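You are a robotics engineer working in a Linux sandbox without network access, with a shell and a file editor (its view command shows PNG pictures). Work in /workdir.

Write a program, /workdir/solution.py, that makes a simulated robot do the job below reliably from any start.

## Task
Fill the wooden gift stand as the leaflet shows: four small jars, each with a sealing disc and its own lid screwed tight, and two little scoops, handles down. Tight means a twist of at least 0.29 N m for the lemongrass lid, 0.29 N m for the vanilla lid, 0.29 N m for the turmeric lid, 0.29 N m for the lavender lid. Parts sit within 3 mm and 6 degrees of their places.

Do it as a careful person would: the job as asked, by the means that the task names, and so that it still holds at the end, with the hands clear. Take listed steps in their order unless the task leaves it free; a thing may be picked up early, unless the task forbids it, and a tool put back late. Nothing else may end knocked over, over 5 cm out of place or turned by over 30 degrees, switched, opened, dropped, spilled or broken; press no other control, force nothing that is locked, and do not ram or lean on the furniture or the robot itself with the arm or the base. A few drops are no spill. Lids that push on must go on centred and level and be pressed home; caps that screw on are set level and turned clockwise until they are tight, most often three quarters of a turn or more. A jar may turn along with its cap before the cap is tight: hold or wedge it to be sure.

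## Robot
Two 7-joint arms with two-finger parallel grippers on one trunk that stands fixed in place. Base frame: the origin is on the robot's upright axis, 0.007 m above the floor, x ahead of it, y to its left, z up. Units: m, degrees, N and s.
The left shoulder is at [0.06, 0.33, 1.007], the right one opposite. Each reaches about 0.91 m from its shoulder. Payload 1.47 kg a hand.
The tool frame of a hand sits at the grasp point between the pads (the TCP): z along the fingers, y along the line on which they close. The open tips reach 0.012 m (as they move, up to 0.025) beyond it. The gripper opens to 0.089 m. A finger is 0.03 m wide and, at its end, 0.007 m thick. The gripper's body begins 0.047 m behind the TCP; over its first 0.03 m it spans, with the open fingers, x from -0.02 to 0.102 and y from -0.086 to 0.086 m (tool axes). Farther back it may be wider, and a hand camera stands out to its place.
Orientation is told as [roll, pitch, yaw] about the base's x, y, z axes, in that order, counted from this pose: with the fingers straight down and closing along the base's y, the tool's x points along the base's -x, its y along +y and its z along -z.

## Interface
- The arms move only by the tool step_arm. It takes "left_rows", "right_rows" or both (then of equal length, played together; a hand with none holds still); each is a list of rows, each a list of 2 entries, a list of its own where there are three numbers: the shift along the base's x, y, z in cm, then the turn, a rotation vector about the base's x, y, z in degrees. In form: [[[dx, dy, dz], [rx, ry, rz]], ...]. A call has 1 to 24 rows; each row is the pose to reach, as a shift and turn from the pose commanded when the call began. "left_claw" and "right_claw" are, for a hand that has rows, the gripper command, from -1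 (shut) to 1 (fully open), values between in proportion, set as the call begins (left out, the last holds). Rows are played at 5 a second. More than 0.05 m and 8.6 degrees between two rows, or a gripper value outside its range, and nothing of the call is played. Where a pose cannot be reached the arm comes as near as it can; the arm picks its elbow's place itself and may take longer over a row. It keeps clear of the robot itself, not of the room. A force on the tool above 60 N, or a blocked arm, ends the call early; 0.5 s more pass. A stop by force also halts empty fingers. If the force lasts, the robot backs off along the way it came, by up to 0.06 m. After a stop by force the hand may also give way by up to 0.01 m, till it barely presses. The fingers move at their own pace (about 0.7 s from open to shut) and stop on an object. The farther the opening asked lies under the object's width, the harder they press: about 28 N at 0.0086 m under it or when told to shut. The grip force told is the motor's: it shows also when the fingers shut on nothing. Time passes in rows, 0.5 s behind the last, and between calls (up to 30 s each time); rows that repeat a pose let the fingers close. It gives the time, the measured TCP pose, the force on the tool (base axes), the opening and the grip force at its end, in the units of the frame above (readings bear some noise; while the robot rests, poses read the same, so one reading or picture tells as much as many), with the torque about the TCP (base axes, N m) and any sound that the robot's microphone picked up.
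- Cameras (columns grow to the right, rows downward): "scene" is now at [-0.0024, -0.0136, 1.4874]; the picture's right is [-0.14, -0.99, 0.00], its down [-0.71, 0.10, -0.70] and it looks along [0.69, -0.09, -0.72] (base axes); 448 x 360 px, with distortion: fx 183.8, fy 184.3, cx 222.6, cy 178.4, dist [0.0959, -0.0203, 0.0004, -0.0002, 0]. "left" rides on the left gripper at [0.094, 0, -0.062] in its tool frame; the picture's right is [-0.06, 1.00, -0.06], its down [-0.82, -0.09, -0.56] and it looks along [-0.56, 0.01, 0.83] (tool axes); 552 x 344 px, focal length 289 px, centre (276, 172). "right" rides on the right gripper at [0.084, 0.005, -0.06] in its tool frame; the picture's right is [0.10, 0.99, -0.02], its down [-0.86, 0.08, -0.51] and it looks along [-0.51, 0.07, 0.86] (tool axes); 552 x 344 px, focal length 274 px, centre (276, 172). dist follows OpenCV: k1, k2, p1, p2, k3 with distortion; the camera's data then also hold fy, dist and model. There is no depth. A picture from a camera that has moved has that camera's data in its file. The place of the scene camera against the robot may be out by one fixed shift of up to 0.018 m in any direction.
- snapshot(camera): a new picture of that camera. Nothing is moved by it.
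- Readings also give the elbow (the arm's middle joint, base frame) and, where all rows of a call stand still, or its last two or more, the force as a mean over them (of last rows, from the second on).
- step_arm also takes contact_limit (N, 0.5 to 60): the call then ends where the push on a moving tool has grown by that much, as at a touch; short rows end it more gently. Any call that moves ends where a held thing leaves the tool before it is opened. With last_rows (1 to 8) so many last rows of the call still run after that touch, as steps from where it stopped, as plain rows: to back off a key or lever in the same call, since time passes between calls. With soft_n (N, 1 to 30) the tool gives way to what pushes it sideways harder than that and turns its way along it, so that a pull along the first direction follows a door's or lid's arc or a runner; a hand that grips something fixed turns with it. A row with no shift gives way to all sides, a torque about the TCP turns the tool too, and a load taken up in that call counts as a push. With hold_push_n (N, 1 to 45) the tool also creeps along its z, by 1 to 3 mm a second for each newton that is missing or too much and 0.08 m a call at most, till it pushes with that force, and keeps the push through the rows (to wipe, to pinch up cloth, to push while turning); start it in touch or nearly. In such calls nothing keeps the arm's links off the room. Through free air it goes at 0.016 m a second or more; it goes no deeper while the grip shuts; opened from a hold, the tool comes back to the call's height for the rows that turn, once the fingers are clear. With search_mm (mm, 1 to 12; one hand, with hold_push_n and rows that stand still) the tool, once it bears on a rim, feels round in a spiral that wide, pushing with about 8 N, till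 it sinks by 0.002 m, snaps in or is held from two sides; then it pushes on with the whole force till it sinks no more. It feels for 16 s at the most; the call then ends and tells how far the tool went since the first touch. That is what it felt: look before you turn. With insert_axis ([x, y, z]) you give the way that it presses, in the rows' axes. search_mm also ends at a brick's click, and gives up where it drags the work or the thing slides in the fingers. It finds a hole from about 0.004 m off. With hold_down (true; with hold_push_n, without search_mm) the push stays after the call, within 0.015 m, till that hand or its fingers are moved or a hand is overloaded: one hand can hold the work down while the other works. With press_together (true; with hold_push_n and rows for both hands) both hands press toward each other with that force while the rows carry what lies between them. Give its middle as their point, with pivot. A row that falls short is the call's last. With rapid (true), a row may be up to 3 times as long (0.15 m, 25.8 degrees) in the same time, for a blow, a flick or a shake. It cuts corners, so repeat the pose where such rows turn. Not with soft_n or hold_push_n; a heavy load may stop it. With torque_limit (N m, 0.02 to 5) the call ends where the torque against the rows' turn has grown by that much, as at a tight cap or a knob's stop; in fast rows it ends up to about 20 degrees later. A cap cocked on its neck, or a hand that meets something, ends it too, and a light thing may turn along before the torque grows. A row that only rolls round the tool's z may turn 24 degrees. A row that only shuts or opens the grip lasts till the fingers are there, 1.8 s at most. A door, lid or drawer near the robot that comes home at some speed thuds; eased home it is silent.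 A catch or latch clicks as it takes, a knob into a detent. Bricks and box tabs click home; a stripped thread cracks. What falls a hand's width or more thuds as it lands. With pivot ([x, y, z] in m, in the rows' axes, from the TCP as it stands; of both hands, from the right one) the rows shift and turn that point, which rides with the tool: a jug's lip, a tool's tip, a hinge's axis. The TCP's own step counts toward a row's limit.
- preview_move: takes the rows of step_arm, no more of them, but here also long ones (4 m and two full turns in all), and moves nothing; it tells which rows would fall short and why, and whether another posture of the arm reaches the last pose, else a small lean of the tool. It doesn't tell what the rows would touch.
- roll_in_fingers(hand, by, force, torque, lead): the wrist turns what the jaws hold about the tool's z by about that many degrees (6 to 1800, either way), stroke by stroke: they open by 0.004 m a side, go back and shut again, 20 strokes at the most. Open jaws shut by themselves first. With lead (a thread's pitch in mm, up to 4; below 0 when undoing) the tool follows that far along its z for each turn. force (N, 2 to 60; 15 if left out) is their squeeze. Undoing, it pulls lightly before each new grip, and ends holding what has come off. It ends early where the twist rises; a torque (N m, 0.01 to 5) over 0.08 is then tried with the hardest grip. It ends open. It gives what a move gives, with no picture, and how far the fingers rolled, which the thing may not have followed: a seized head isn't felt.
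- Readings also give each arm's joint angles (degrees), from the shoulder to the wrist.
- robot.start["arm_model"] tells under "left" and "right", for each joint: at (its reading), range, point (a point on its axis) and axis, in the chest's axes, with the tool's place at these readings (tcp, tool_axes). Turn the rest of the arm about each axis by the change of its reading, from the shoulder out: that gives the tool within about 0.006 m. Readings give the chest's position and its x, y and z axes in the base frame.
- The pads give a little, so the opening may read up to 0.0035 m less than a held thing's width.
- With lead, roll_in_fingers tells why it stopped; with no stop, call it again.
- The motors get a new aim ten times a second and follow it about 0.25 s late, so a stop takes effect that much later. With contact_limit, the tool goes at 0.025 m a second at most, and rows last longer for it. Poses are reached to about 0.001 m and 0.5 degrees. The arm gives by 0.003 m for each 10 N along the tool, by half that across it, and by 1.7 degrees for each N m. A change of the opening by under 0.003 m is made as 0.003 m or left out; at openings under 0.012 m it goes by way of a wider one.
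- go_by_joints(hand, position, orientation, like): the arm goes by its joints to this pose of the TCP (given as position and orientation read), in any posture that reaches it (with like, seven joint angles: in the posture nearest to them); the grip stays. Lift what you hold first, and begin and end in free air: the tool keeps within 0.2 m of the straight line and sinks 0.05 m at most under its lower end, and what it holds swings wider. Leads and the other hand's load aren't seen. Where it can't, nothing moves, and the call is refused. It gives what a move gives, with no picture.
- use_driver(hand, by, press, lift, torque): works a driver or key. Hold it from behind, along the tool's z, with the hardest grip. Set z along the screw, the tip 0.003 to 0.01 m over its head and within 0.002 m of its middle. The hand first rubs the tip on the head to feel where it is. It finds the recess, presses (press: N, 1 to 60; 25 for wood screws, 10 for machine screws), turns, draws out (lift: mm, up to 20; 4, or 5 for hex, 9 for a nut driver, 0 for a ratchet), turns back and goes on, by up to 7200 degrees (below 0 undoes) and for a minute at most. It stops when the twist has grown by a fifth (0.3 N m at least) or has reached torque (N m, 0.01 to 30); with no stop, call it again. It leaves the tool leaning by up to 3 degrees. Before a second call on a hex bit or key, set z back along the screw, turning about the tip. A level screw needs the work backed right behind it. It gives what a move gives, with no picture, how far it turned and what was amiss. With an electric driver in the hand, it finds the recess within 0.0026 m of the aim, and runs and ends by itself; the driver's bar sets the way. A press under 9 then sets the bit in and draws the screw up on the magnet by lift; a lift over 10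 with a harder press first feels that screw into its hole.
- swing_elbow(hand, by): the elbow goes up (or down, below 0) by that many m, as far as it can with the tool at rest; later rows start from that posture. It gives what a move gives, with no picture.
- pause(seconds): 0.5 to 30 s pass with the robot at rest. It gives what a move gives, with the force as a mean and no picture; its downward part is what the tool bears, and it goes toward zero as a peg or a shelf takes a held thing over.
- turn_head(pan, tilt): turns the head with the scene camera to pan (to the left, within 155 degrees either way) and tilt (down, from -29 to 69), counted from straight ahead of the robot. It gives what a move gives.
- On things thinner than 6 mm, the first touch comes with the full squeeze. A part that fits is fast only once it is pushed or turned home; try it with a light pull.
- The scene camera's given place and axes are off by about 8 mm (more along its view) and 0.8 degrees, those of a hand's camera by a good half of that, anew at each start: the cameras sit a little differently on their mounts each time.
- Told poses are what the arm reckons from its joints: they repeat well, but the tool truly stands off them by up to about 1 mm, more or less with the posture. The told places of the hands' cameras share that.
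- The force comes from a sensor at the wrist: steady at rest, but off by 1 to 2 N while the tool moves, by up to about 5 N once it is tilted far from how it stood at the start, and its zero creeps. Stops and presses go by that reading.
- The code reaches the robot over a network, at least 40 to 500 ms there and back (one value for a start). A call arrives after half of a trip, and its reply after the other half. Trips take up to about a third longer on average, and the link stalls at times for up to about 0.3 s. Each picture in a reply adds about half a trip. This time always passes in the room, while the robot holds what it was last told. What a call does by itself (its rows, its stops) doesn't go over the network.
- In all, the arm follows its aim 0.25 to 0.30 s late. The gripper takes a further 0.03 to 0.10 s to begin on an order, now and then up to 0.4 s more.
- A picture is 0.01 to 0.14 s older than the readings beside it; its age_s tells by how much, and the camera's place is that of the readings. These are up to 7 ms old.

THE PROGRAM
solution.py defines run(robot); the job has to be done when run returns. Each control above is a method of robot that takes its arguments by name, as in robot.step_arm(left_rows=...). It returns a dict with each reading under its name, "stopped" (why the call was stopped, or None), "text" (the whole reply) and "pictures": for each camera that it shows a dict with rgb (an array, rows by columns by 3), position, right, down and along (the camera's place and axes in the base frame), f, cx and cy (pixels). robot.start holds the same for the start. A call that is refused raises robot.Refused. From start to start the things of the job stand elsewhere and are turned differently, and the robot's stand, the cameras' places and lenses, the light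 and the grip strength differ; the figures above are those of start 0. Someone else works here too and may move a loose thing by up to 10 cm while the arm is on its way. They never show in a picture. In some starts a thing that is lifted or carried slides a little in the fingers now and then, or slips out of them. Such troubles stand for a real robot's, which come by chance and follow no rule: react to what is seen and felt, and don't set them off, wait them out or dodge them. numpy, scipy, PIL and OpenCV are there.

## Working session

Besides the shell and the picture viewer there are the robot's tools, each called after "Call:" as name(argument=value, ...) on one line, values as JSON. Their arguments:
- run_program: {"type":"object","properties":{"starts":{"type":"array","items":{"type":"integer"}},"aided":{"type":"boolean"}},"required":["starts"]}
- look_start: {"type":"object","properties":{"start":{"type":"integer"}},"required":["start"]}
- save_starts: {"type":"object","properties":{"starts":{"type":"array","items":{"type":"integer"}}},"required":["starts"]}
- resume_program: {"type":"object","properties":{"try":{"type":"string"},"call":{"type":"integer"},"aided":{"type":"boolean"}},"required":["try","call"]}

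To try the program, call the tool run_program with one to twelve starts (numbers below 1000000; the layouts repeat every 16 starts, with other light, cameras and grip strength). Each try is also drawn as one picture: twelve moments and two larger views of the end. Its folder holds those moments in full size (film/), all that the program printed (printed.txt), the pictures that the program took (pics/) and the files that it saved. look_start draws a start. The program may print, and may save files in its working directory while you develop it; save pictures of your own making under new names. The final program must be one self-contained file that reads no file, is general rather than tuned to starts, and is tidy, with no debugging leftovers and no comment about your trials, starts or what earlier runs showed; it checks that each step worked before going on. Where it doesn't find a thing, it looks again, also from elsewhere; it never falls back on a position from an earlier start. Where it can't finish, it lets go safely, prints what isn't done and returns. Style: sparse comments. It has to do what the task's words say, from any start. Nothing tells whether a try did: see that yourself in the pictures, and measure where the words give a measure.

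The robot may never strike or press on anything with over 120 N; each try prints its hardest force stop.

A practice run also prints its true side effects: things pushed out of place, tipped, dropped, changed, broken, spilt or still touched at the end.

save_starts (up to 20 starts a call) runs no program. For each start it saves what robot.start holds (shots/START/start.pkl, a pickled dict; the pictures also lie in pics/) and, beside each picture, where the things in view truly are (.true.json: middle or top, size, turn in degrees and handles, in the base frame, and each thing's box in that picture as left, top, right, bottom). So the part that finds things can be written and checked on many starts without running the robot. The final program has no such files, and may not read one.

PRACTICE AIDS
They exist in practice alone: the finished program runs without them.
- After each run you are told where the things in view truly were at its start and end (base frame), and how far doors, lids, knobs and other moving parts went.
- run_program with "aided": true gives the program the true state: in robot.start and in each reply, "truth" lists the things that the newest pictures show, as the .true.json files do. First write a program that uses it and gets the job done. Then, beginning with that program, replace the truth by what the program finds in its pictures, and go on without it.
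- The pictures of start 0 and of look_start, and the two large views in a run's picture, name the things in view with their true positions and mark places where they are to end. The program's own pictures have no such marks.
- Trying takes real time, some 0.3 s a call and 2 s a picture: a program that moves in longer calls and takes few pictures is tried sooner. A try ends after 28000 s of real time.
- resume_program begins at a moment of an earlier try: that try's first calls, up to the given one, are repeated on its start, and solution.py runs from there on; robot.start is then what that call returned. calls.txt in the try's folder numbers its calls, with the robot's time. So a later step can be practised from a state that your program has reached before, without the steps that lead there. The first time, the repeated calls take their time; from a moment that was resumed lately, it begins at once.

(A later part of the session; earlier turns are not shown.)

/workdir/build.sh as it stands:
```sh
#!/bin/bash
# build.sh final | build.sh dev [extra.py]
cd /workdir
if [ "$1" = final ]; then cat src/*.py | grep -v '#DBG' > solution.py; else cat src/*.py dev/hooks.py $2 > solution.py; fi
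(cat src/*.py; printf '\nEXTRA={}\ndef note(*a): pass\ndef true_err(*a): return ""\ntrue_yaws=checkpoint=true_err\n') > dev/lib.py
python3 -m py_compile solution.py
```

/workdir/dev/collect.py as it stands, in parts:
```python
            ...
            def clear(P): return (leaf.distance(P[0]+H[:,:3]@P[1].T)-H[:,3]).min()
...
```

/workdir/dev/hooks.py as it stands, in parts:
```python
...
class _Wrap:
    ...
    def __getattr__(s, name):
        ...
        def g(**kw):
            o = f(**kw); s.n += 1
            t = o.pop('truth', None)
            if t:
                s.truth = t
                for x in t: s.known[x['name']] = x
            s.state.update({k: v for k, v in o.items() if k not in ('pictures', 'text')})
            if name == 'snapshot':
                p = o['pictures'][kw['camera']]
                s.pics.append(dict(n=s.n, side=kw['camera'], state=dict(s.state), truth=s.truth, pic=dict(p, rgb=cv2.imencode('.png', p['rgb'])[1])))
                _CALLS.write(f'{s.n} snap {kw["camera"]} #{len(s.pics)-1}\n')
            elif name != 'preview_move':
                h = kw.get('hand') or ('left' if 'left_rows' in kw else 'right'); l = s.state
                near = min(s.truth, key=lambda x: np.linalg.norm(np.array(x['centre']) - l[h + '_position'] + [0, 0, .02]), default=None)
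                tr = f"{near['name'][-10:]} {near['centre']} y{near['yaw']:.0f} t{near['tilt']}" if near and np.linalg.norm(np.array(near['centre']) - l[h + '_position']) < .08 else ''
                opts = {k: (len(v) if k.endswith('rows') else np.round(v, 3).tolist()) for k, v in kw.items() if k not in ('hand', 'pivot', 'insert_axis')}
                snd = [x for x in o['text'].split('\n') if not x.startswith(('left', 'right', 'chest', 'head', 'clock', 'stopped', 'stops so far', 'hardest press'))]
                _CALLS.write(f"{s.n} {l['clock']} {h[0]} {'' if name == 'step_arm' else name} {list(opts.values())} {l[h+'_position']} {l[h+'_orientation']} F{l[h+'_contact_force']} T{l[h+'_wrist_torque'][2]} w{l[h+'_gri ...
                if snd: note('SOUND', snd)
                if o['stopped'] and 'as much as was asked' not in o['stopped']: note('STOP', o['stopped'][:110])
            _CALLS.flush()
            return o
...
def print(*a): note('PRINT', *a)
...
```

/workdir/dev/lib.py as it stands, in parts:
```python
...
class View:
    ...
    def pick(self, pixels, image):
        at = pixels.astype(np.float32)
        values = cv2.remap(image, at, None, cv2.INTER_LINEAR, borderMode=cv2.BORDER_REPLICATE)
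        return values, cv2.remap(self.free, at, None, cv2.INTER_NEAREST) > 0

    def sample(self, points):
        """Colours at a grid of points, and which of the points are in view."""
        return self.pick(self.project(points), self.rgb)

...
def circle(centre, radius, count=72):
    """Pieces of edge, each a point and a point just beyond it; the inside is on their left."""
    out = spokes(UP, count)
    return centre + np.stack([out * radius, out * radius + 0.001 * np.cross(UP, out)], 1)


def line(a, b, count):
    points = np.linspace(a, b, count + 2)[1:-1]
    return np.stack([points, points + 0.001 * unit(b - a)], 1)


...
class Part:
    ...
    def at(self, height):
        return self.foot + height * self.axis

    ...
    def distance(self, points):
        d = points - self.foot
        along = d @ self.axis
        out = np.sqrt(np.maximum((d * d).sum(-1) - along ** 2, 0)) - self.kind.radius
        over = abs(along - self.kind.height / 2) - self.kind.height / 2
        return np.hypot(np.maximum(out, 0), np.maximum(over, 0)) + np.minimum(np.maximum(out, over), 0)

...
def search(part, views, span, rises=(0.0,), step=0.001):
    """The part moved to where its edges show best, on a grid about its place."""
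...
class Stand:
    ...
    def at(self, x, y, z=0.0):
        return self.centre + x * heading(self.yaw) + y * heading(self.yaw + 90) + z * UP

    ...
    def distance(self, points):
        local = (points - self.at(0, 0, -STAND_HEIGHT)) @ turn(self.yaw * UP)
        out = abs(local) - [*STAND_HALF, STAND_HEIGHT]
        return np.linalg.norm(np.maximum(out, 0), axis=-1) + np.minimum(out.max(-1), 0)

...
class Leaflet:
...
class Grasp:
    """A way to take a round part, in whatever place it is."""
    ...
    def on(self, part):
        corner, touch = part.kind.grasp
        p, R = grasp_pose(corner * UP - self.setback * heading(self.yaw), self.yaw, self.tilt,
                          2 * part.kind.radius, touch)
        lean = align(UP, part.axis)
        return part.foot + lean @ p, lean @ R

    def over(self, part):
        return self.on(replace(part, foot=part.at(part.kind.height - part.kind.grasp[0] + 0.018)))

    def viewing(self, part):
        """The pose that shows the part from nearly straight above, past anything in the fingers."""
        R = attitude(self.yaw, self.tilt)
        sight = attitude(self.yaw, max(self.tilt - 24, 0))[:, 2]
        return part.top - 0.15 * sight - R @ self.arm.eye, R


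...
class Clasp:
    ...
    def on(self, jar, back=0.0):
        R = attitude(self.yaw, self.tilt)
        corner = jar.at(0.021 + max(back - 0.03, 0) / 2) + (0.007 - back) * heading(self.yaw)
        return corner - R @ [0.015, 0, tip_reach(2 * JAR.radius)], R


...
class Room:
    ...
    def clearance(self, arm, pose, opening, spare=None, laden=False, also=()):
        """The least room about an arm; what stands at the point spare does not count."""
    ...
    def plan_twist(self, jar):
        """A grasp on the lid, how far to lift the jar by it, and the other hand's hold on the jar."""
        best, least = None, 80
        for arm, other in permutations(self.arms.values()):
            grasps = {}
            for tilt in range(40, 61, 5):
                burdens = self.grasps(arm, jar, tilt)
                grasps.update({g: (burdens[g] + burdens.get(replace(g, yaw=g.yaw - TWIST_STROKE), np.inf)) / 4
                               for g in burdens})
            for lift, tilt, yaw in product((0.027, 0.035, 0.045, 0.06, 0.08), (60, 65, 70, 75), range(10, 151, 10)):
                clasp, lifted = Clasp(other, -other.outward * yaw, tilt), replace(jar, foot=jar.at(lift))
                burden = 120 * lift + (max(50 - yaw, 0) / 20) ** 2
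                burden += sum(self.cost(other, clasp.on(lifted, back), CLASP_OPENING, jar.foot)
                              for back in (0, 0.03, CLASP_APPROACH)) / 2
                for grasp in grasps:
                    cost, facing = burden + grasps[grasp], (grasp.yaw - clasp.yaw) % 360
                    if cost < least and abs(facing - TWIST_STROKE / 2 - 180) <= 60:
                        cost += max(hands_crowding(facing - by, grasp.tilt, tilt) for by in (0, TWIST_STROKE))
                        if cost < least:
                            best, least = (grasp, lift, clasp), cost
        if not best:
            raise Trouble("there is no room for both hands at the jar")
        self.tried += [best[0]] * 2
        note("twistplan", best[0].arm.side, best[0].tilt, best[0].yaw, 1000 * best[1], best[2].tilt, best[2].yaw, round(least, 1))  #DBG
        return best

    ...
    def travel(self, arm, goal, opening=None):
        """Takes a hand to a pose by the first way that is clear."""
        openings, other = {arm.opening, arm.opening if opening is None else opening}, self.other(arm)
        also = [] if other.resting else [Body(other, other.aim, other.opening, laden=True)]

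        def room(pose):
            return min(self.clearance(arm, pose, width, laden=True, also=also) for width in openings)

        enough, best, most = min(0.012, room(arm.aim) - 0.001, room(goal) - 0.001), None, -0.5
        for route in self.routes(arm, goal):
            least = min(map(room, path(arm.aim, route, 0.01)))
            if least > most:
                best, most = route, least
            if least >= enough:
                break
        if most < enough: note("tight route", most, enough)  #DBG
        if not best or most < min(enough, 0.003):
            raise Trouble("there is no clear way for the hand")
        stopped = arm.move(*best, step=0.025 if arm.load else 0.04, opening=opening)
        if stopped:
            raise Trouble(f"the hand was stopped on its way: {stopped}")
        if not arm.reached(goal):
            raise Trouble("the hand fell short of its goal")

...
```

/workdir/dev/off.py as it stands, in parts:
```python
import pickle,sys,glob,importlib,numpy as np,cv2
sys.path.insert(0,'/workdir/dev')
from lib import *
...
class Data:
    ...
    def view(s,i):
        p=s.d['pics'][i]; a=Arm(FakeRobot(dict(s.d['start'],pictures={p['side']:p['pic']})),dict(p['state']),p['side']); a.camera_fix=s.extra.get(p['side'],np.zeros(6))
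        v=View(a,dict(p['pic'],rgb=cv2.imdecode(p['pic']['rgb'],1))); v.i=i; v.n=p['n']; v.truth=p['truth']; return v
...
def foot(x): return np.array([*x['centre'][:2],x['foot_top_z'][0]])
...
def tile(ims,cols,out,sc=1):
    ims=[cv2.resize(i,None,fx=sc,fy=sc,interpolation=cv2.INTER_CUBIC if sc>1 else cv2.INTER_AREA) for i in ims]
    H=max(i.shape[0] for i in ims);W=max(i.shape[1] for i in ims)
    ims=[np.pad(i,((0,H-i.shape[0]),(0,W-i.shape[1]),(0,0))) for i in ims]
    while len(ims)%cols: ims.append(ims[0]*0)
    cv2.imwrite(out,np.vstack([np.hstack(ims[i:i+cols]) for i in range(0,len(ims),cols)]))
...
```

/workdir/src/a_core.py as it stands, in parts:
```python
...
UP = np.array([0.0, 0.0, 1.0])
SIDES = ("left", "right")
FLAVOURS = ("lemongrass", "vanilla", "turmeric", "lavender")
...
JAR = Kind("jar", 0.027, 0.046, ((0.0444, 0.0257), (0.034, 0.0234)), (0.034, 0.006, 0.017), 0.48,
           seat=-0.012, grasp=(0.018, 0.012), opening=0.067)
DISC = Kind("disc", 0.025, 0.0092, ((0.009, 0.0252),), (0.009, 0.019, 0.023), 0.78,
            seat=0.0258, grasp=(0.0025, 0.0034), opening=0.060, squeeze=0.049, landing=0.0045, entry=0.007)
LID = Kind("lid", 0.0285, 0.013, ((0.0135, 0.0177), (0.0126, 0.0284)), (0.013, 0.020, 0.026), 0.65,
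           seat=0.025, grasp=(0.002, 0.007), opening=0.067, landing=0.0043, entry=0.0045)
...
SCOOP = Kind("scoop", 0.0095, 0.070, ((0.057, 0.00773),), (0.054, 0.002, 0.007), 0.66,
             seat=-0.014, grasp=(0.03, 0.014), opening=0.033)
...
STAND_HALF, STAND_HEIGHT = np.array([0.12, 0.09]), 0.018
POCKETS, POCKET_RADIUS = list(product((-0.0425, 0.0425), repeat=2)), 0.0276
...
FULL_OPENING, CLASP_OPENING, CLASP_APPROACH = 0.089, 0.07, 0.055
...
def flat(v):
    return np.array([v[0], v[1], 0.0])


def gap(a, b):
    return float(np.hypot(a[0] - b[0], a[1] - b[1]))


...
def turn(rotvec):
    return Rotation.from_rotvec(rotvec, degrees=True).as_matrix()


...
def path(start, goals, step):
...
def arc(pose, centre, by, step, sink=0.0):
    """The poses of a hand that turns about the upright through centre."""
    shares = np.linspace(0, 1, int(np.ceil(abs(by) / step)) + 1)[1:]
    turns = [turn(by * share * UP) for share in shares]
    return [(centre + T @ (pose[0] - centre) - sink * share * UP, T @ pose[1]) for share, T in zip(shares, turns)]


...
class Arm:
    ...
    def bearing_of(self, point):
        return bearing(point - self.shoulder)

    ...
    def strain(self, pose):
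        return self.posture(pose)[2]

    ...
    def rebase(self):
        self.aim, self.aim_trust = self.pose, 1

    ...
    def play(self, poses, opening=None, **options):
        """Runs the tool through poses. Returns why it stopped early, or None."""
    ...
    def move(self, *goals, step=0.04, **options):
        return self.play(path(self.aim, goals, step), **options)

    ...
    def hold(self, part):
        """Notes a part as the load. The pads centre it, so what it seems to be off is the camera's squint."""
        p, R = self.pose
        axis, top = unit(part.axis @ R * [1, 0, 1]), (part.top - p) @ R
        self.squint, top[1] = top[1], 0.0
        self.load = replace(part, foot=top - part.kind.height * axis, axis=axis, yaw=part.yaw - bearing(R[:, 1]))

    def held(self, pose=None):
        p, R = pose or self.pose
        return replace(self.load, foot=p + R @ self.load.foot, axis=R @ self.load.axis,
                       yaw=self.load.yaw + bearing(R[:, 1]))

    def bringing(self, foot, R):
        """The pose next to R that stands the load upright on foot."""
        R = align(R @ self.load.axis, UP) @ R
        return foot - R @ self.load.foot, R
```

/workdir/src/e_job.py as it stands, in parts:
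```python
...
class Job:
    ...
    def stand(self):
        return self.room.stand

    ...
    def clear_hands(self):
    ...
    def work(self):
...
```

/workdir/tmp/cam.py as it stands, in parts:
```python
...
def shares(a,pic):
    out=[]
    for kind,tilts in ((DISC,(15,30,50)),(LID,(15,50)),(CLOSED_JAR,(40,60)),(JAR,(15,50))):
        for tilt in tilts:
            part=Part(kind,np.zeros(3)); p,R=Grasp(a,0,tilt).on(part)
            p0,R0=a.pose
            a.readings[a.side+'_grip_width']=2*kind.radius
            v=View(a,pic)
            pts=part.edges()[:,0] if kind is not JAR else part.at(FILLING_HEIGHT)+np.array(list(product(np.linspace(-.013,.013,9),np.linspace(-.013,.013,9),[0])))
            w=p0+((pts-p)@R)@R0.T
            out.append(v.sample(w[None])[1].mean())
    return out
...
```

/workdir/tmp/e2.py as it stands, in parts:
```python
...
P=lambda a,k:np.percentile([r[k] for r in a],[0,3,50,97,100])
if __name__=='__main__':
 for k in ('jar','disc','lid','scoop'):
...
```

```bash
cd /workdir && ./build.sh dev && cat > dev/synth.py <<'EOF'
# synth.py first last : the planner on made-up layouts, with a robot that only reckons
import os; os.environ['OMP_NUM_THREADS']=os.environ['OPENBLAS_NUM_THREADS']='1'
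import sys; sys.path.insert(0,'/workdir/dev')
from off import *
import time
LAY=pickle.load(open('/workdir/tmp/lay.pkl','rb'))
def local(L,k,b):
    B=L[b][0]; return [(np.array(x['centre'])-B['centre'])@turn(B['yaw']*UP)*[1,1,0] for x in L[k]]
def layout(seed):
    r=np.random.default_rng(seed); U=r.uniform; z=0.9
    S=Stand(np.array([U(.50,.70),U(-.17,.11),z+.018]),U(-102,-80)); S.sites=dict(zip(FLAVOURS,[POCKETS[i] for i in (1,3,0,2)]))
    base=S.at(0,0,-.018); pick=lambda: LAY[r.integers(16)]
    def ok(ps,lim): return all(gap(a.foot,b.foot)>lim[frozenset((a.kind,b.kind))] for a,b in permutations(ps,2))
    F=frozenset; lim={F([JAR]):.065,F([JAR,SCOOP]):.046,F([SCOOP]):.021,F([DISC]):.063,F([DISC,LID]):.063,F([LID]):.066}
    while True:
        c,T=base+[U(-.03,.04),U(.245,.278),.008],turn(U(-103,-84)*UP)
        cells=lambda L: sorted(sorted(local(L,'jar','jb'),key=lambda p:p[0])[:2],key=lambda p:p[1])+sorted(sorted(local(L,'jar','jb'),key=lambda p:p[0])[2:],key=lambda p:p[1])
        A=[Part(JAR,c+T@cells(pick())[i],flavour=f) for i,f in zip(r.permutation(4),FLAVOURS)]
        for _ in range(2):
            q=local(pick(),'scoop','jb')[r.integers(2)]+flat(U(-.015,.015,2)); A.append(Part(SCOOP,c+T@q-.008*UP*(abs(q[0])>.11 or abs(q[1])>.085),yaw=U(0,360)))
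        if ok(A,lim) and min(S.distance(p.foot) for p in A)>.028: break
    while True:
        c,T=base+[U(-.06,.06),U(-.335,-.27),.008],turn(U(-111,-75)*UP); L=pick()
        B=[Part(DISC,c+T@q) for q in local(L,'disc','lb')]+[Part(LID,c+T@(q+flat(U(-.008,.008,2))),flavour=FLAVOURS[i]) for q,i in zip(local(L,'lid','lb'),r.permutation(4))]
        if ok(B,lim) and min(S.distance(p.foot) for p in B)>.046: break
    return S,A+B,Leaflet(base+[U(-.055,.07)-.093,U(.587,.613)-.21,0],U(-7,5))
START=pickle.load(open('/workdir/shots/0/start.pkl','rb'))
class Bot:
    class Refused(Exception): pass
    def __init__(s): s.start=START; s.st={k:v for k,v in START.items() if k.startswith(SIDES)}; s.width={}
    def put(s,h,p,R): s.st[h+'_position']=p; s.st[h+'_orientation']=Rotation.from_matrix(R*[-1,1,-1]).as_euler('xyz',degrees=True); s.st[h+'_joint angles']=[0]*7
    def step_arm(s,**k):
        h='left' if 'left_rows' in k else 'right'; a=s.job.arms[h]; d,t=k[h+'_rows'][-1]
        s.put(h,a.aim[0]+np.array(d)/100,turn(t)@a.aim[1])
        if h+'_claw' in k: s.st[h+'_grip_width']=max((k[h+'_claw']+1)/2*FULL_OPENING,0) or .054; s.st[h+'_gripper_force']=5
        return dict(s.st,stopped=None)
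    def go_by_joints(s,hand,**k): s.put(hand,*s.job.arms[hand].rest); LOG.append(('UNWIND',)); return dict(s.st)
LOG=[]; lib.note=lambda *a: LOG.append(a); lib.print=lambda *a: LOG.append(('PRINT',*a))
good=lambda p,*a,**k: replace(p,support=1.0)
lib.glimpse=lib.measure=lib.refine=good
YAW={}
def examine(p,v):
    k=tuple(np.round(p.foot,2)); YAW[k]=YAW.get(k,0)+1
    return replace(p,support=1.0,yaw=np.random.uniform(0,360) if YAW[k]==1 else JOB.stand.yaw+90)
lib.examine=examine
Arm.look=lambda s: None
def close_on(s,part): s.readings[s.side+'_grip_width']=s.robot.st[s.side+'_grip_width']=2*part.kind.radius; s.hold(part); return True
Arm.close_on=close_on
class Fake(Job):
    def check_load(s,arm): pass
    def track_stand(s,v): return True
    def look_round(s): s.clear_hands()
    def lower(s,arm,foot,R): arm.move(arm.bringing(foot,R))
    def gauge(s,arm,point,R): s.room.travel(arm,arm.bringing(point+.025*UP,R))
    def twist(s,g,h,z): g.arm.play(arc(g.arm.aim,g.arm.held().foot,-15,2)); return replace(g,yaw=g.yaw-15)
def go(seed):
    global JOB
    LOG.clear(); YAW.clear(); np.random.seed(seed); bot=Bot(); JOB=bot.job=Fake(bot); t=time.time()
    for h,a in JOB.arms.items(): bot.put(h,*a.rest); a.readings.update(bot.st); a.rebase()
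    R=JOB.room; R.stand,R.loose,R.leaflet=layout(seed); JOB.work()
    pl=[l for l in LOG if l[0]=='plan']; w=min(pl,key=lambda l:l[-1]); c=max(pl,key=lambda l:l[-3])
    tw=max([l[-1] for l in LOG if l[0]=='twistplan'],default=-1)
    bad=sorted({' '.join(map(str,l))[:90] for l in LOG if l[0] in('TROUBLE','UNWIND') or l[0]=='PRINT' and l[1].startswith('Not')})
    tight=[round(1000*l[1],1) for l in LOG if l[0]=='tight route']
    print(seed,np.round(R.stand.centre[:2],2),'clear',w[1],w[-1],'cost',c[1],c[-3],'twist',tw,'tight',tight,bad,round(time.time()-t),flush=True)
if __name__=='__main__':
    for seed in (range(int(sys.argv[1]),int(sys.argv[2])) if len(sys.argv)==3 else map(int,sys.argv[1].split(','))): go(seed)
EOF
timeout 500 python3 dev/synth.py 0 2
```

```text
0 [ 0.63 -0.09] clear disc 8.9 cost jar 3.7 twist 9.7 tight [] [] 36
1 [0.6 0.1] clear jar 9.9 cost jar 3.6 twist 9.3 tight [] [] 34
```

```bash
cd /workdir && (python3 dev/synth.py 2 52 > tmp/sy0.log 2>&1 & python3 dev/synth.py 52 102 > tmp/sy1.log 2>&1; wait); echo done
```

```text
Still running in the background as job /tmp/bash_jobs.1000/a5b90d3abf0d (pid 11459).
```

```bash
cd /workdir && sleep 240; cat tmp/sy0.log tmp/sy1.log | wc -l; cat tmp/sy0.log tmp/sy1.log | python3 -c "
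import sys,re
for l in sys.stdin:
    m=re.search(r'clear (\S+) (\S+) cost (\S+) (\S+) twist (\S+) tight (.*)',l)
    if not m or float(m[2])<5 or float(m[4])>12 or float(m[5])>22 or not m[6].startswith('[] []'): print(l[:330].rstrip())
"
```

```text
100
9 [ 0.67 -0.09] clear disc 13.4 cost scoop 1.9 twist 9.2 tight [] ['PRINT Not done: vanilla jar, vanilla disc, vanilla lid, tightening the vanilla lid.', 'TROUBLE vanilla jar no hand can get at the jar'] 30
10 [ 0.69 -0.11] clear jar 3.6 cost jar 15.8 twist 10.1 tight [10.5, -6.1] ['PRINT Not done: vanilla jar, vanilla disc, vanilla lid, tightening the vanilla lid.', 'TROUBLE vanilla jar it is nowhere to be seen', 'TROUBLE vanilla jar there is no clear way for the hand'] 25
18 [0.58 0.03] clear jar 2.9 cost jar 28.4 twist 9.6 tight [] [] 42
22 [ 0.57 -0.11] clear jar 3.6 cost jar 18.8 twist 9.1 tight [] [] 41
24 [ 0.57 -0.06] clear jar 4.5 cost jar 19.2 twist 9.4 tight [] [] 40
26 [ 0.6 -0.1] clear jar 1.1 cost jar 44.0 twist 9.1 tight [] [] 38
27 [ 0.64 -0.08] clear lid 1.9 cost lid 35.5 twist 8.9 tight [] ['PRINT Not done: lemongrass jar, lemongrass disc, lemongrass lid, tightening the lemongrass', 'TROUBLE lemongrass jar no hand can get at the jar'] 32
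29 [ 0.51 -0.03] clear jar 1.0 cost jar 38.4 twist 9.4 tight [] [] 37
32 [ 0.53 -0.01] clear lid 8.4 cost lid 2.5 twist 9.3 tight [] ['PRINT Not done: lemongrass jar, lemongrass disc, lemongrass lid, tightening the lemongrass', 'TROUBLE lemongrass jar no hand can get at the jar', 'TROUBLE vanilla jar no hand can get at the jar'] 34
38 [ 0.6 -0.1] clear jar 3.3 cost jar 18.7 twist 8.8 tight [] ['PRINT Not done: lemongrass jar, lemongrass disc, lemongrass lid, tightening the lemongrass', 'TROUBLE lemongrass jar no hand can get at the jar'] 40
40 [0.65 0.02] clear jar 3.6 cost jar 17.6 twist 11.0 tight [] [] 40
41 [0.69 0.05] clear jar 8.5 cost jar 13.7 twist 12.0 tight [] ['TROUBLE turmeric jar no hand can get at the jar'] 41
42 [ 0.65 -0.05] clear disc 8.7 cost lid 2.1 twist 10.0 tight [-7.4] ['PRINT Not done: left scoop.', 'TROUBLE left scoop it is nowhere to be seen', 'TROUBLE right scoop there is no clear way for the hand'] 40
45 [ 0.61 -0.02] clear disc 9.3 cost lid 1.7 twist 10.1 tight [] ['PRINT Not done: turmeric jar, turmeric disc, turmeric lid, tightening the turmeric lid.', 'TROUBLE turmeric jar no hand can get at the jar'] 37
46 [ 0.68 -0.15] clear jar 4.6 cost jar 14.1 twist 13.4 tight [5.2, 11.5] ['PRINT Not done: tightening the vanilla lid, tightening the turmeric lid, tightening the la', 'TROUBLE clearing the hands there is no clear way for the hand', 'TROUBLE left scoop there is no clear way for the hand', 'TROUBLE right scoop there is no clear
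48 [ 0.58 -0.  ] clear jar 8.8 cost jar 1.6 twist 5.1 tight [] ['PRINT Not done: lemongrass jar, lemongrass disc, lemongrass lid, tightening the lemongrass', 'TROUBLE lemongrass jar no hand can get at the jar', 'TROUBLE turmeric jar no hand can get at the jar'] 35
51 [ 0.69 -0.08] clear jar 4.9 cost jar 24.0 twist 7.2 tight [-7.2] ['PRINT Not done: vanilla jar, vanilla disc, vanilla lid, tightening the vanilla lid.', 'TROUBLE vanilla jar it is nowhere to be seen', 'TROUBLE vanilla jar there is no clear way for the hand'] 32
52 [ 0.62 -0.01] clear jar 2.9 cost jar 30.0 twist 10.3 tight [] [] 34
56 [ 0.65 -0.17] clear jar 9.8 cost jar 4.8 twist 9.4 tight [6.7, 6.7] [] 52
62 [0.62 0.04] clear jar 4.1 cost jar 14.7 twist 10.3 tight [] [] 33
65 [ 0.51 -0.02] clear jar 2.9 cost jar 22.6 twist 9.9 tight [] [] 43
67 [ 0.58 -0.13] clear lid 3.6 cost lid 23.5 twist 10.5 tight [] [] 39
68 [0.6  0.07] clear jar 4.3 cost jar 12.8 twist 7.1 tight [] ['PRINT Not done: vanilla jar, vanilla disc, vanilla lid, tightening the vanilla lid.', 'TROUBLE vanilla jar no hand can get at the jar'] 40
69 [ 0.62 -0.02] clear jar 4.8 cost jar 17.5 twist 10.4 tight [] [] 40
70 [0.58 0.03] clear scoop 2.3 cost scoop 17.0 twist 9.2 tight [] [] 41
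71 [ 0.55 -0.02] clear disc 7.3 cost disc 2.6 twist 9.7 tight [] ['PRINT Not done: lavender jar, lavender disc, lavender lid, tightening the lavender lid.', 'TROUBLE lavender jar no hand can get at the jar'] 42
72 [ 0.67 -0.17] clear disc 7.6 cost jar 6.3 twist 13.1 tight [10.4, 1.4] ['UNWIND'] 38
74 [ 0.68 -0.02] clear jar 6.4 cost jar 6.7 twist 6.8 tight [2.3] ['PRINT Not done: lemongrass jar, lemongrass disc, lemongrass lid, tightening the lemongrass', 'TROUBLE lemongrass jar it is nowhere to be seen', 'TROUBLE lemongrass jar there is no clear way for the hand'] 27
78 [0.58 0.09] clear jar 5.6 cost jar 7.6 twist 8.9 tight [] ['TROUBLE vanilla jar no hand can get at the jar'] 37
79 [ 0.68 -0.15] clear jar 7.5 cost jar 9.0 twist 13.0 tight [-0.9] ['UNWIND'] 33
80 [ 0.65 -0.16] clear jar 5.6 cost jar 17.0 twist 12.0 tight [] [] 32
84 [0.65 0.08] clear jar 9.6 cost jar 3.9 twist 9.4 tight [] ['PRINT Not done: vanilla jar, vanilla disc, vanilla lid, tightening the vanilla lid.', 'TROUBLE vanilla jar no hand can get at the jar'] 36
88 [0.54 0.03] clear jar 2.0 cost jar 19.3 twist 9.8 tight [] [] 43
89 [0.62 0.05] clear jar 1.4 cost jar 31.3 twist 10.9 tight [] [] 44
91 [0.56 0.08] clear jar 4.4 cost jar 11.4 twist 9.9 tight [] [] 44
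95 [0.61 0.09] clear jar 5.2 cost jar 23.3 twist 10.6 tight [] ['TROUBLE turmeric jar no hand can get at the jar'] 41
96 [0.65 0.04] clear jar 2.9 cost jar 30.0 twist 10.6 tight [] [] 38
99 [ 0.6  -0.01] clear jar 1.5 cost jar 31.4 twist 10.0 tight [] [] 40
100 [ 0.67 -0.  ] clear jar 1.0 cost jar 28.6 twist 11.0 tight [] [] 38
101 [ 0.69 -0.07] clear disc 9.7 cost jar 3.4 twist 7.7 tight [] ['PRINT Not done: turmeric jar, turmeric disc, turmeric lid, tightening the turmeric lid.', 'TROUBLE turmeric jar no hand can get at the jar'] 36
```

```bash
cd /workdir && cat > dev/sydraw.py <<'EOF'
from synth import *
def pic(S,parts,leaf,label):
    im=np.full((300,330,3),255,np.uint8); c=S.centre+[0,.25,0]
    px=lambda p:(int(165-1000*(p[1]-c[1])),int(150-1000*(p[0]-c[0])))
    cv2.polylines(im,[np.array([px(S.at(*(STAND_HALF*s))) for s in ((1,1),(-1,1),(-1,-1),(1,-1))])],True,(0,100,150))
    if leaf: cv2.polylines(im,[np.array([px(leaf.corner+turn(leaf.yaw*UP)@q) for q in ((.186,0,0),(0,0,0),(0,.4,0))])],False,(0,0,0))
    for p in parts:
        cv2.circle(im,px(p.foot),round(1000*p.kind.radius),(0,0,200) if p.kind is SCOOP else (150,0,0),-1 if p.kind is SCOOP else 1); cv2.putText(im,p.flavour[:3],px(p.foot+[0,.012,0]),0,.4,(0,0,0))
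    cv2.putText(im,label,(3,12),0,.5,(0,0,0)); cv2.rectangle(im,(0,0),(329,299),(0,0,0)); return im
ims=[]
for a in sys.argv[1].split(','):
    if a[0]=='r':
        L=LAY[int(a[1:])]; st=L['stand'][0]; lf=L['leaf'][0]
        ims.append(pic(Stand(np.array(st['centre']),st['yaw']),[Part(k,foot(x)) for k,n in ((JAR,'jar'),(SCOOP,'scoop')) for x in L[n]],Leaflet(foot(lf)-turn((lf['yaw']+90)*UP)@[.093,.21,0],lf['yaw']+90),a))
    else: ims.append(pic(*layout(int(a)),a))
tile(ims,7,'/workdir/tmp/p1.png',0.66)
EOF
cd dev && python3 sydraw.py r0,r1,r2,r3,r4,r5,r6,r7,r8,r9,r10,r11,r12,r13,r14,r15,9,10,27,32,38,42,45,46,48,51,68,71,74,84,101,26,29,89,99
```

```text
(no output)
```

View /workdir/tmp/p1.png

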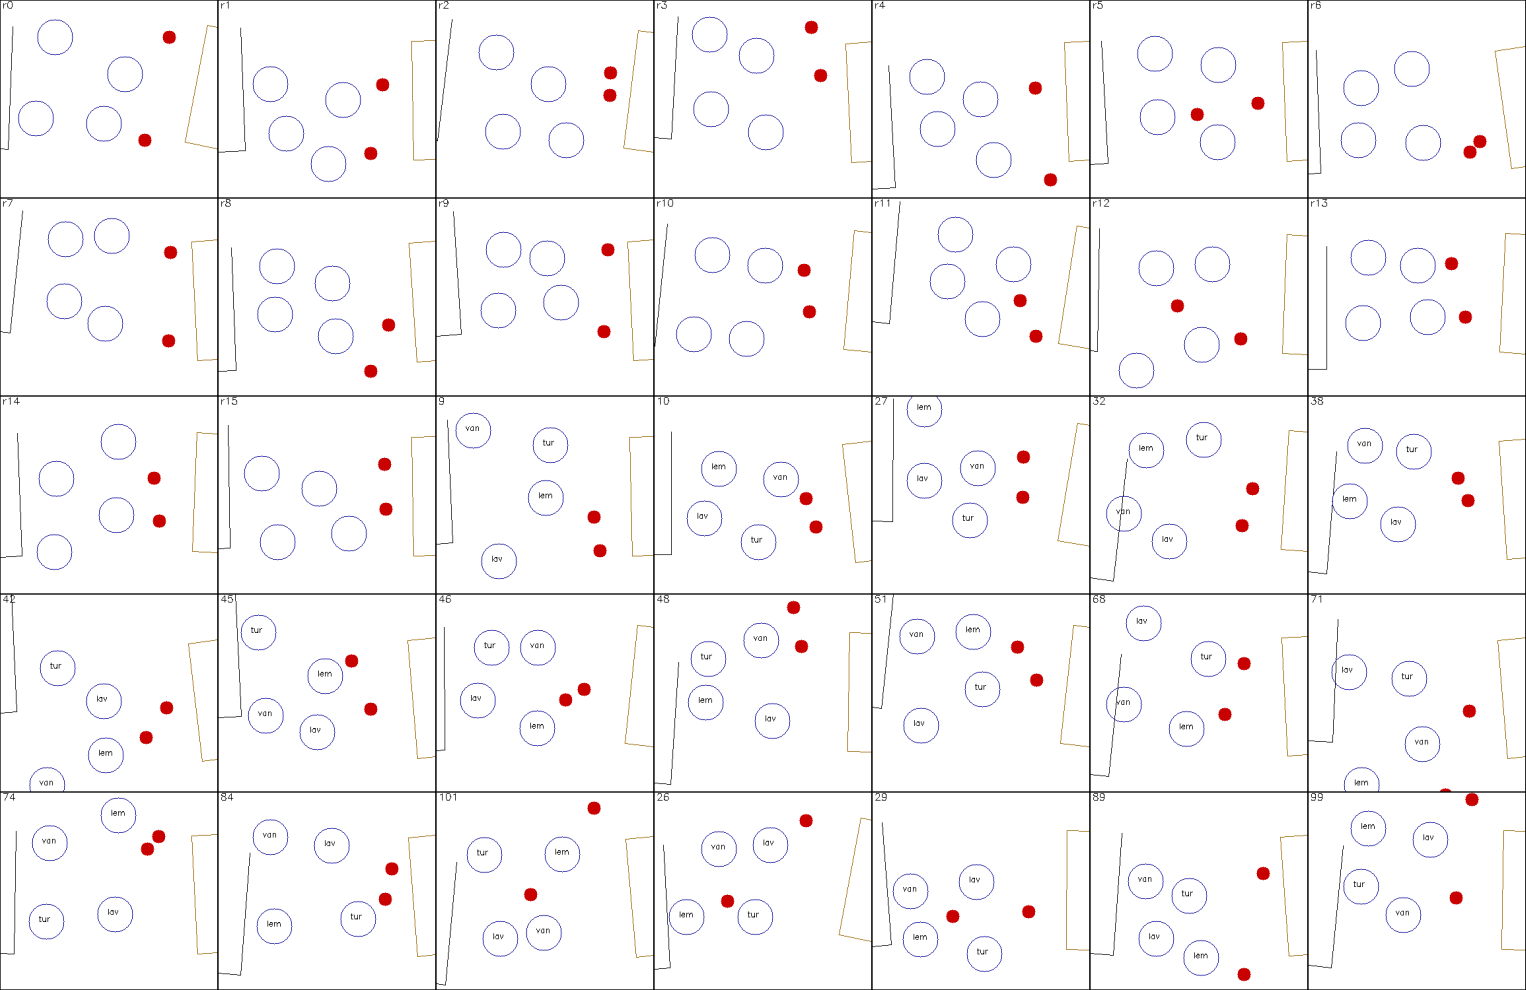

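```bash
cd /workdir && cat > dev/sywhy.py <<'EOF'
from synth import *
import synth
for a in sys.argv[1:]:
    seed,fl=a.split(':'); bot=Bot(); J=bot.job=Fake(bot); R=J.room; R.stand,R.loose,R.leaflet=layout(int(seed))
    p=next(q for q in R.loose if q.kind is JAR and q.flavour.startswith(fl)); R.loose=[q for q in R.loose if q.kind is not JAR or q is p]
    print('==',a,np.round(p.foot[:2],3),'rel stand',np.round(p.foot-R.stand.centre,3)[:2],'rel leaf',np.round((p.foot-R.leaflet.corner)@turn(R.leaflet.yaw*UP),3)[:2])
    for arm in J.arms.values():
        res=[]
        for tilt,yaw in product(range(0,71,5),range(-180,181,10)):
            g=Grasp(arm,yaw,tilt); res.append((tilt,yaw,[round(1000*R.clearance(arm,q,.067,p.foot)) for q in (g.on(p),g.over(p),g.viewing(p))],round(arm.strain(g.on(p)),1)))
        res.sort(key=lambda r:-min(r[2][:2])+r[0]/100)
        print(' ',arm.side,round(arm.bearing_of(p.foot)),*res[:4])
EOF
cd dev && python3 sywhy.py 9:van 27:lem 45:tur 84:van 101:tur 51:van 48:lem 89:van 99:lem 74:lem 10:van
```

```text
== 9:van [0.772 0.269] rel stand [0.098 0.359] rel leaf [ 0.169 -0.038]
  left -5 (50, 70, [1, 1, 33], np.float64(0.9)) (55, 70, [1, 1, 27], np.float64(0.7)) (60, 70, [1, 1, 13], np.float64(0.5)) (65, 70, [0, 0, -3], np.float64(0.5))
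  right 40 (0, -180, [-1000, -1000, -1000], inf) (0, -170, [-1000, -1000, -1000], inf) (0, -160, [-1000, -1000, -1000], inf) (0, -150, [-1000, -1000, -1000], inf)
== 27:lem [0.769 0.253] rel stand [0.13  0.335] rel leaf [ 0.17  -0.047]
  left -6 (45, 40, [0, 0, 27], 0.0) (50, 40, [0, 0, 15], 0.0) (55, 40, [0, 0, 4], 0.0) (60, 40, [-1, -1, 1], 0.0)
  right 39 (0, -180, [-1000, -1000, -1000], inf) (0, -170, [-1000, -1000, -1000], inf) (0, -160, [-1000, -1000, -1000], inf) (0, -150, [-1000, -1000, -1000], inf)
== 45:tur [0.706 0.331] rel stand [0.091 0.353] rel leaf [ 0.125 -0.032]
  left 0 (50, 80, [0, 0, 12], 0.0) (50, 90, [-1, 6, -1000], np.float64(0.0)) (55, 80, [-2, 0, 3], 0.0) (55, 90, [-2, 7, -1000], np.float64(0.0))
  right 46 (0, -180, [-1000, -1000, -1000], inf) (0, -170, [-1000, -1000, -1000], inf) (0, -160, [-1000, -1000, -1000], inf) (0, -150, [-1000, -1000, -1000], inf)
== 84:van [0.728 0.417] rel stand [0.081 0.335] rel leaf [ 0.212 -0.03 ]
  left 7 (55, 90, [3, 9, 9], np.float64(0.0)) (60, 90, [3, 9, -6], np.float64(0.0)) (65, 90, [3, 8, -9], np.float64(0.0)) (55, 80, [2, 2, -4], 0.0)
  right 48 (0, -180, [-1000, -1000, -1000], inf) (0, -170, [-1000, -1000, -1000], inf) (0, -160, [-1000, -1000, -1000], inf) (0, -150, [-1000, -1000, -1000], inf)
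== 101:tur [0.743 0.273] rel stand [0.054 0.342] rel leaf [ 0.201 -0.041]
  left -5 (20, 50, [1, 1, 6], 0.0) (25, 50, [1, 1, 9], 0.0) (15, 60, [-1, -1, 8], 0.0) (30, 50, [-1, -1, 20], 0.0)
  right 41 (0, -180, [-1000, -1000, -1000], inf) (0, -170, [-1000, -1000, -1000], inf) (0, -160, [-1000, -1000, -1000], inf) (0, -150, [-1000, -1000, -1000], inf)
== 51:van [0.774 0.263] rel stand [0.085 0.347] rel leaf [ 0.114 -0.042]
  left -5 (50, 70, [10, 10, 8], np.float64(1.6)) (55, 70, [10, 10, -4], np.float64(1.3)) (50, 60, [4, 4, 10], 0.0) (55, 60, [4, 4, 1], 0.0)
  right 40 (0, -180, [-1000, -1000, -1000], inf) (0, -170, [-1000, -1000, -1000], inf) (0, -160, [-1000, -1000, -1000], inf) (0, -150, [-1000, -1000, -1000], inf)
== 48:lem [0.563 0.334] rel stand [-0.015  0.337] rel leaf [ 0.127 -0.044]
  left 0 (55, 90, [18, 18, 17], 0.0) (60, 90, [18, 18, 6], 0.0) (55, 80, [17, 17, 25], 0.0) (60, 80, [16, 16, 18], 0.0)
  right 53 (55, 90, [18, 18, 28], np.float64(0.7)) (60, 90, [18, 18, 17], np.float64(0.2)) (55, 80, [17, 17, 35], 0.1) (60, 80, [16, 16, 27], 0.2)
== 89:van [0.63  0.376] rel stand [0.015 0.33 ] rel leaf [ 0.115 -0.042]
  left 5 (55, 90, [16, 16, -3], 0.0) (55, 80, [14, 14, 15], 0.0) (60, 80, [14, 14, 2], 0.0) (50, 80, [12, 14, 21], 0.0)
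  right 51 (0, -180, [-1000, -1000, -1000], inf) (0, -170, [-1000, -1000, -1000], inf) (0, -160, [-1000, -1000, -1000], inf) (0, -150, [-1000, -1000, -1000], inf)
== 99:lem [0.696 0.312] rel stand [0.095 0.324] rel leaf [ 0.216 -0.035]
  left -2 (15, 70, [5, 5, 5], 0.0) (20, 70, [2, 2, 5], 0.0) (25, 70, [2, 2, 7], 0.0) (30, 70, [2, 2, 19], 0.0)
  right 45 (0, -180, [-1000, -1000, -1000], inf) (0, -170, [-1000, -1000, -1000], inf) (0, -160, [-1000, -1000, -1000], inf) (0, -150, [-1000, -1000, -1000], inf)
== 74:lem [0.793 0.211] rel stand [0.114 0.235] rel leaf [ 0.213 -0.154]
  left -9 (20, 30, [8, 22, 13], np.float64(0.4)) (25, -50, [7, 15, 1], 0.0) (25, 40, [7, 18, 6], np.float64(0.3)) (30, -50, [7, 14, -9], 0.0)
  right 36 (0, -180, [-1000, -1000, -1000], inf) (0, -170, [-1000, -1000, -1000], inf) (0, -160, [-1000, -1000, -1000], inf) (0, -150, [-1000, -1000, -1000], inf)
== 10:van [0.714 0.111] rel stand [0.023 0.223] rel leaf [ 0.114 -0.165]
  left -19 (15, -90, [14, 15, 7], np.float64(0.4)) (20, -90, [14, 16, 4], np.float64(0.0)) (25, -90, [14, 17, -2], 0.0) (5, 20, [13, 17, 35], np.float64(0.6))
  right 34 (25, 30, [4, 23, 17], np.float64(0.8)) (25, 40, [4, 29, 19], np.float64(0.8)) (30, 20, [0, 18, 14], 0.0) (30, 30, [0, 24, 14], 0.0)
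```

```bash
cd /workdir && cat > tmp/l3.py <<'EOF'
import sys; sys.path.insert(0,'dev')
from off import *
import json,collections
ALL={}
for s in range(16):
    th={}
    for run in glob.glob('runs/02[356]_*')+glob.glob('runs/01[2-9]_*'):
        if int(run.split('start')[1])%16==s:
            try: th.update(pickle.load(open(run+'/data.pkl','rb'))['known'])
            except Exception: continue
            if len(th)>45: break
    ALL[s]=th
pickle.dump(ALL,open('tmp/all.pkl','wb'))
names=[n for n in ALL[0] if all(n in t for t in ALL.values())]
print(len(names),[ (n,ALL[0][n]['size']) for n in names if max(ALL[0][n]['size'])>.19])
EOF
python3 tmp/l3.py; grep -h "no longer where\|does not lie still\|has moved\|not stay" runs/02[0-7]*/log.txt | grep TROUBLE | awk '{$1="";print}' | sort | uniq -c
```

```text
14 [('gift stand', [0.24, 0.18, 0.018]), ('jar board', [0.22, 0.17, 0.016]), ('jar leaflet', [0.42, 0.193, 0.265]), ('lid board', [0.273, 0.165, 0.008])]
      1  TROUBLE lavender jar the jar does not lie still
      1  TROUBLE lavender jar the jar is no longer where it was
      2  TROUBLE lavender lid the lid is no longer where it was
      2  TROUBLE lemongrass jar the jar does not lie still
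      1  TROUBLE lemongrass lid the lid is no longer where it was
      1  TROUBLE lemongrass lid the stand has moved
      2  TROUBLE lemongrass the jar does not lie still
      1  TROUBLE the jar is no longer where it was
      1  TROUBLE the lid does not lie still
      1  TROUBLE the scoop is no longer where it was
      1  TROUBLE tightening the turmeric lid the closed jar does not lie still
      1  TROUBLE turmeric jar the jar does not lie still
      1  TROUBLE vanilla jar the jar does not lie still
      1  TROUBLE vanilla jar the jar is no longer where it was
      1  TROUBLE vanilla lid the stand does not stay in place
```

```bash
cd /workdir && cat > tmp/l4.py <<'EOF'
import sys; sys.path.insert(0,'dev')
from off import *
import collections
ALL=pickle.load(open('tmp/all.pkl','rb')); LAY=pickle.load(open('tmp/lay.pkl','rb'))
cnt=collections.Counter(n for t in ALL.values() for n in t); print(cnt.most_common(40)[14:])
for s,t in ALL.items():
    c=np.array(LAY[s]['stand'][0]['centre'])
    near=[(n[:16],np.round(1000*(np.array(x['centre'])-c)[:2]).astype(int).tolist(),round(x['yaw']),[round(1000*q) for q in x['size']]) for n,x in t.items() if ('scale' in n or 'table' in n) ]
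    print(s,near)
for run in sorted(glob.glob('runs/02[0-6]_*')):
    try: d=pickle.load(open(run+'/data.pkl','rb'))
    except Exception: continue
    k=d['known'].get('gift stand')
    if k and gap(k['centre'],LAY[int(run.split('start')[1])%16]['stand'][0]['centre'])>.015: print(run,k['centre'],k['yaw'],LAY[int(run.split('start')[1])%16]['stand'][0]['centre'])
EOF
python3 tmp/l4.py
```

```text
[('power key', 14), ('tare key', 10), ('glass jar', 9), ('shea butter tub lid', 8), ('scale', 4), ('flour scoop', 3), ('mixing bowl', 2), ('jar lid', 2), ('shea butter tub', 1)]
0 []
1 [('scale', [277, 210], -100, [258, 251, 100])]
2 [('scale', [297, 199], -27, [258, 251, 100])]
3 []
4 [('scale', [272, 167], -62, [258, 251, 100])]
5 [('scale', [274, 224], -83, [258, 251, 100])]
6 []
7 []
8 []
9 []
10 []
11 []
12 []
13 []
14 []
15 []
```

```bash
cd /workdir && cat > tmp/l4.py <<'EOF'
import sys; sys.path.insert(0,'dev')
from off import *
ALL=pickle.load(open('tmp/all.pkl','rb')); LAY=pickle.load(open('tmp/lay.pkl','rb'))
for s,t in ALL.items():
    c=np.array(LAY[s]['stand'][0]['centre'])-[0,0,.009]
    print(s,[(n[:5],np.round(1000*(np.array(x['centre'])-c)).astype(int).tolist(),round(x['yaw'])) for n,x in t.items() if 'key' in n or 'scale' in n], 'jars max x',round(1000*max(x['centre'][0]-c[0] for x in LAY[s]['jar'])))
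ims=[]
for s in (64,65,66,68,69,71,74,75):
    D=Data(f'runs/027_start{s}'); c=D.stand.at(0,0,-.018)+[.15,.05,.02]
    V=[D.view(i) for i in range(len(D.d['pics'])) if D.d['pics'][i]['n']<62]
    x,y=np.meshgrid(np.linspace(.2,-.2,280),np.linspace(.45,-.5,665),indexing='ij'); P=c+np.stack([x,y,0*x],-1)
    best=np.zeros(x.shape+(3,)); w=np.zeros(x.shape)
    for v in V:
        col,seen=v.sample(P); d=v.place-P; q=seen*d[...,2]/np.linalg.norm(d,axis=-1); m=q>w; best[m]=col[m]; w[m]=q[m]
    im=np.ascontiguousarray(best.astype(np.uint8)[...,::-1]); r=int((.35-.17)*700); cv2.line(im,(0,r),(665,r),(0,255,0)); ims.append(im)
tile(ims,2,'tmp/p1.png')
EOF
python3 tmp/l4.py
```

```text
Traceback (most recent call last):
  File "/workdir/tmp/l4.py", line 6, in <module>
    print(s,[(n[:5],np.round(1000*(np.array(x['centre'])-c)).astype(int).tolist(),round(x['yaw'])) for n,x in t.items() if 'key' in n or 'scale' in n], 'jars max x',round(1000*max(x['centre'][0]-c[0] for x in LAY[s]['jar'])))
                                                                                        ~^^^^^^^
KeyError: 'yaw'
```

View /workdir/tmp/p1.png

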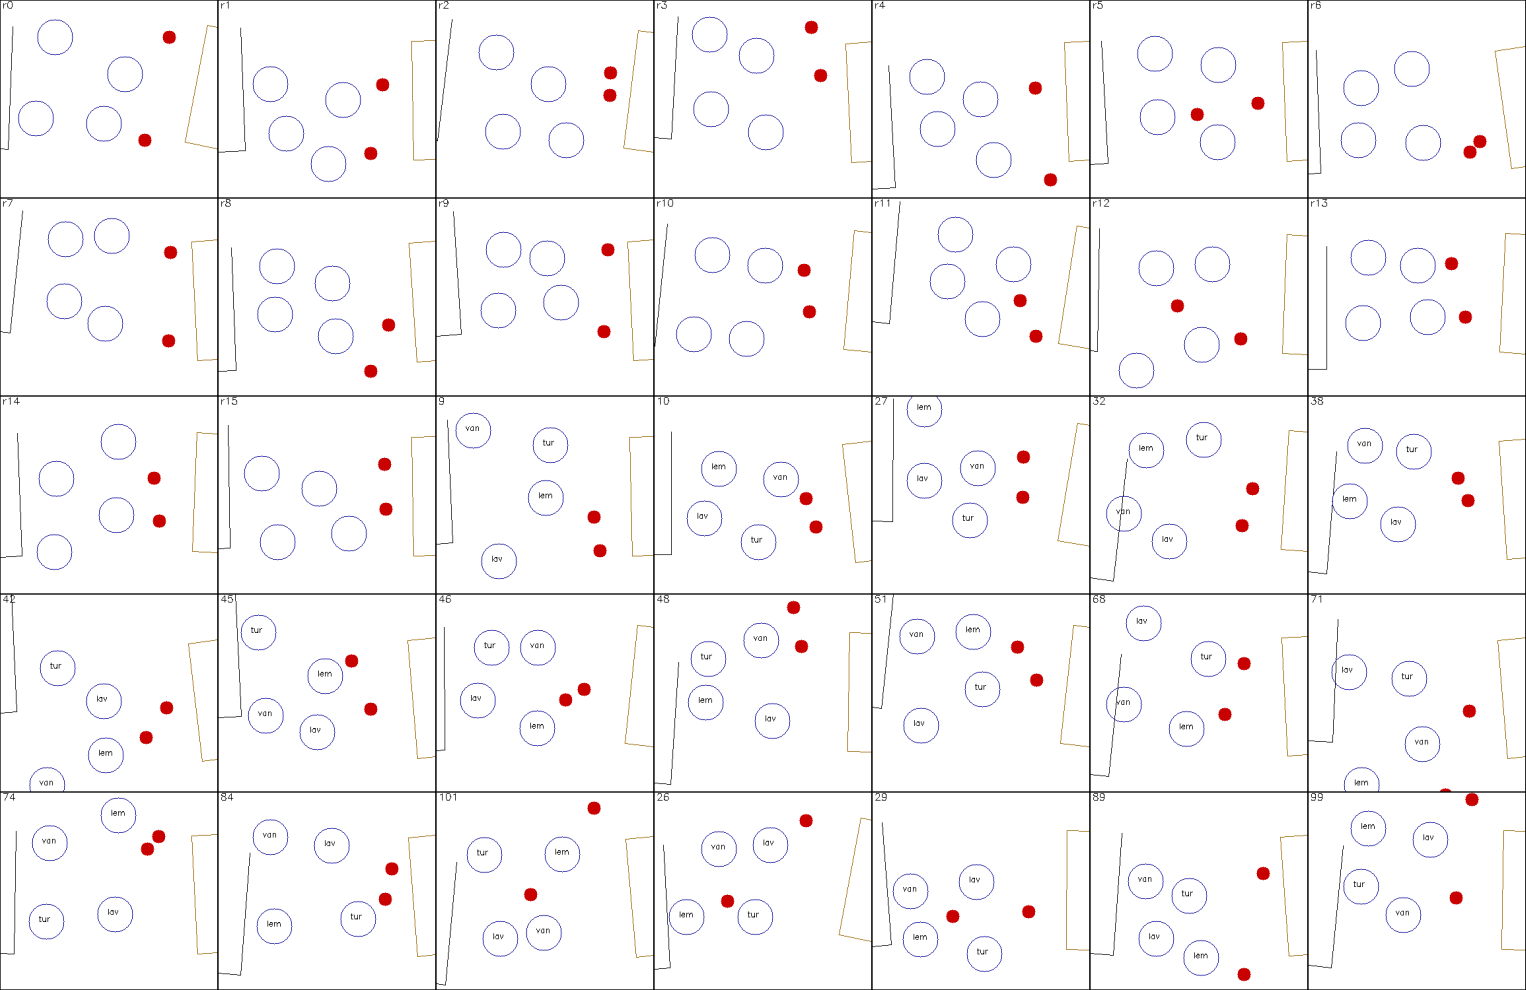

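```bash
cd /workdir && sed -i "s/round(x\['yaw'\]))/round(x.get('yaw',0)))/" tmp/l4.py && python3 tmp/l4.py
```

```text
0 [('tare ', [282, 107, 64], 0), ('power', [319, 80, 64], 0)] jars max x 94
1 [('power', [171, 144, 63], 0), ('scale', [277, 210, 50], -100)] jars max x 22
2 [('scale', [297, 199, 50], -27)] jars max x 70
3 [('power', [215, 154, 64], 0)] jars max x 98
4 [('tare ', [207, 91, 64], 0), ('power', [229, 51, 64], 0), ('scale', [272, 167, 50], -62)] jars max x 34
5 [('power', [192, 131, 64], 0), ('tare ', [186, 176, 64], 0), ('scale', [274, 224, 50], -83)] jars max x 69
6 [('power', [178, 141, 63], 0), ('tare ', [172, 187, 63], 0)] jars max x 46
7 [('power', [206, 128, 64], 0), ('tare ', [208, 174, 64], 0)] jars max x 93
8 [('power', [171, 136, 63], 0), ('tare ', [165, 182, 63], 0)] jars max x 47
9 [('power', [200, 114, 64], 0), ('tare ', [196, 159, 64], 0)] jars max x 72
10 [('power', [244, 65, 64], 0), ('tare ', [249, 111, 64], 0)] jars max x 64
11 [('tare ', [249, 89, 64], 0), ('power', [264, 46, 64], 0)] jars max x 95
12 [('power', [224, 111, 64], 0)] jars max x 50
13 [('power', [211, 129, 64], 0)] jars max x 60
14 [('power', [190, 144, 64], 0), ('tare ', [192, 190, 64], 0)] jars max x 81
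15 [] jars max x 32
```

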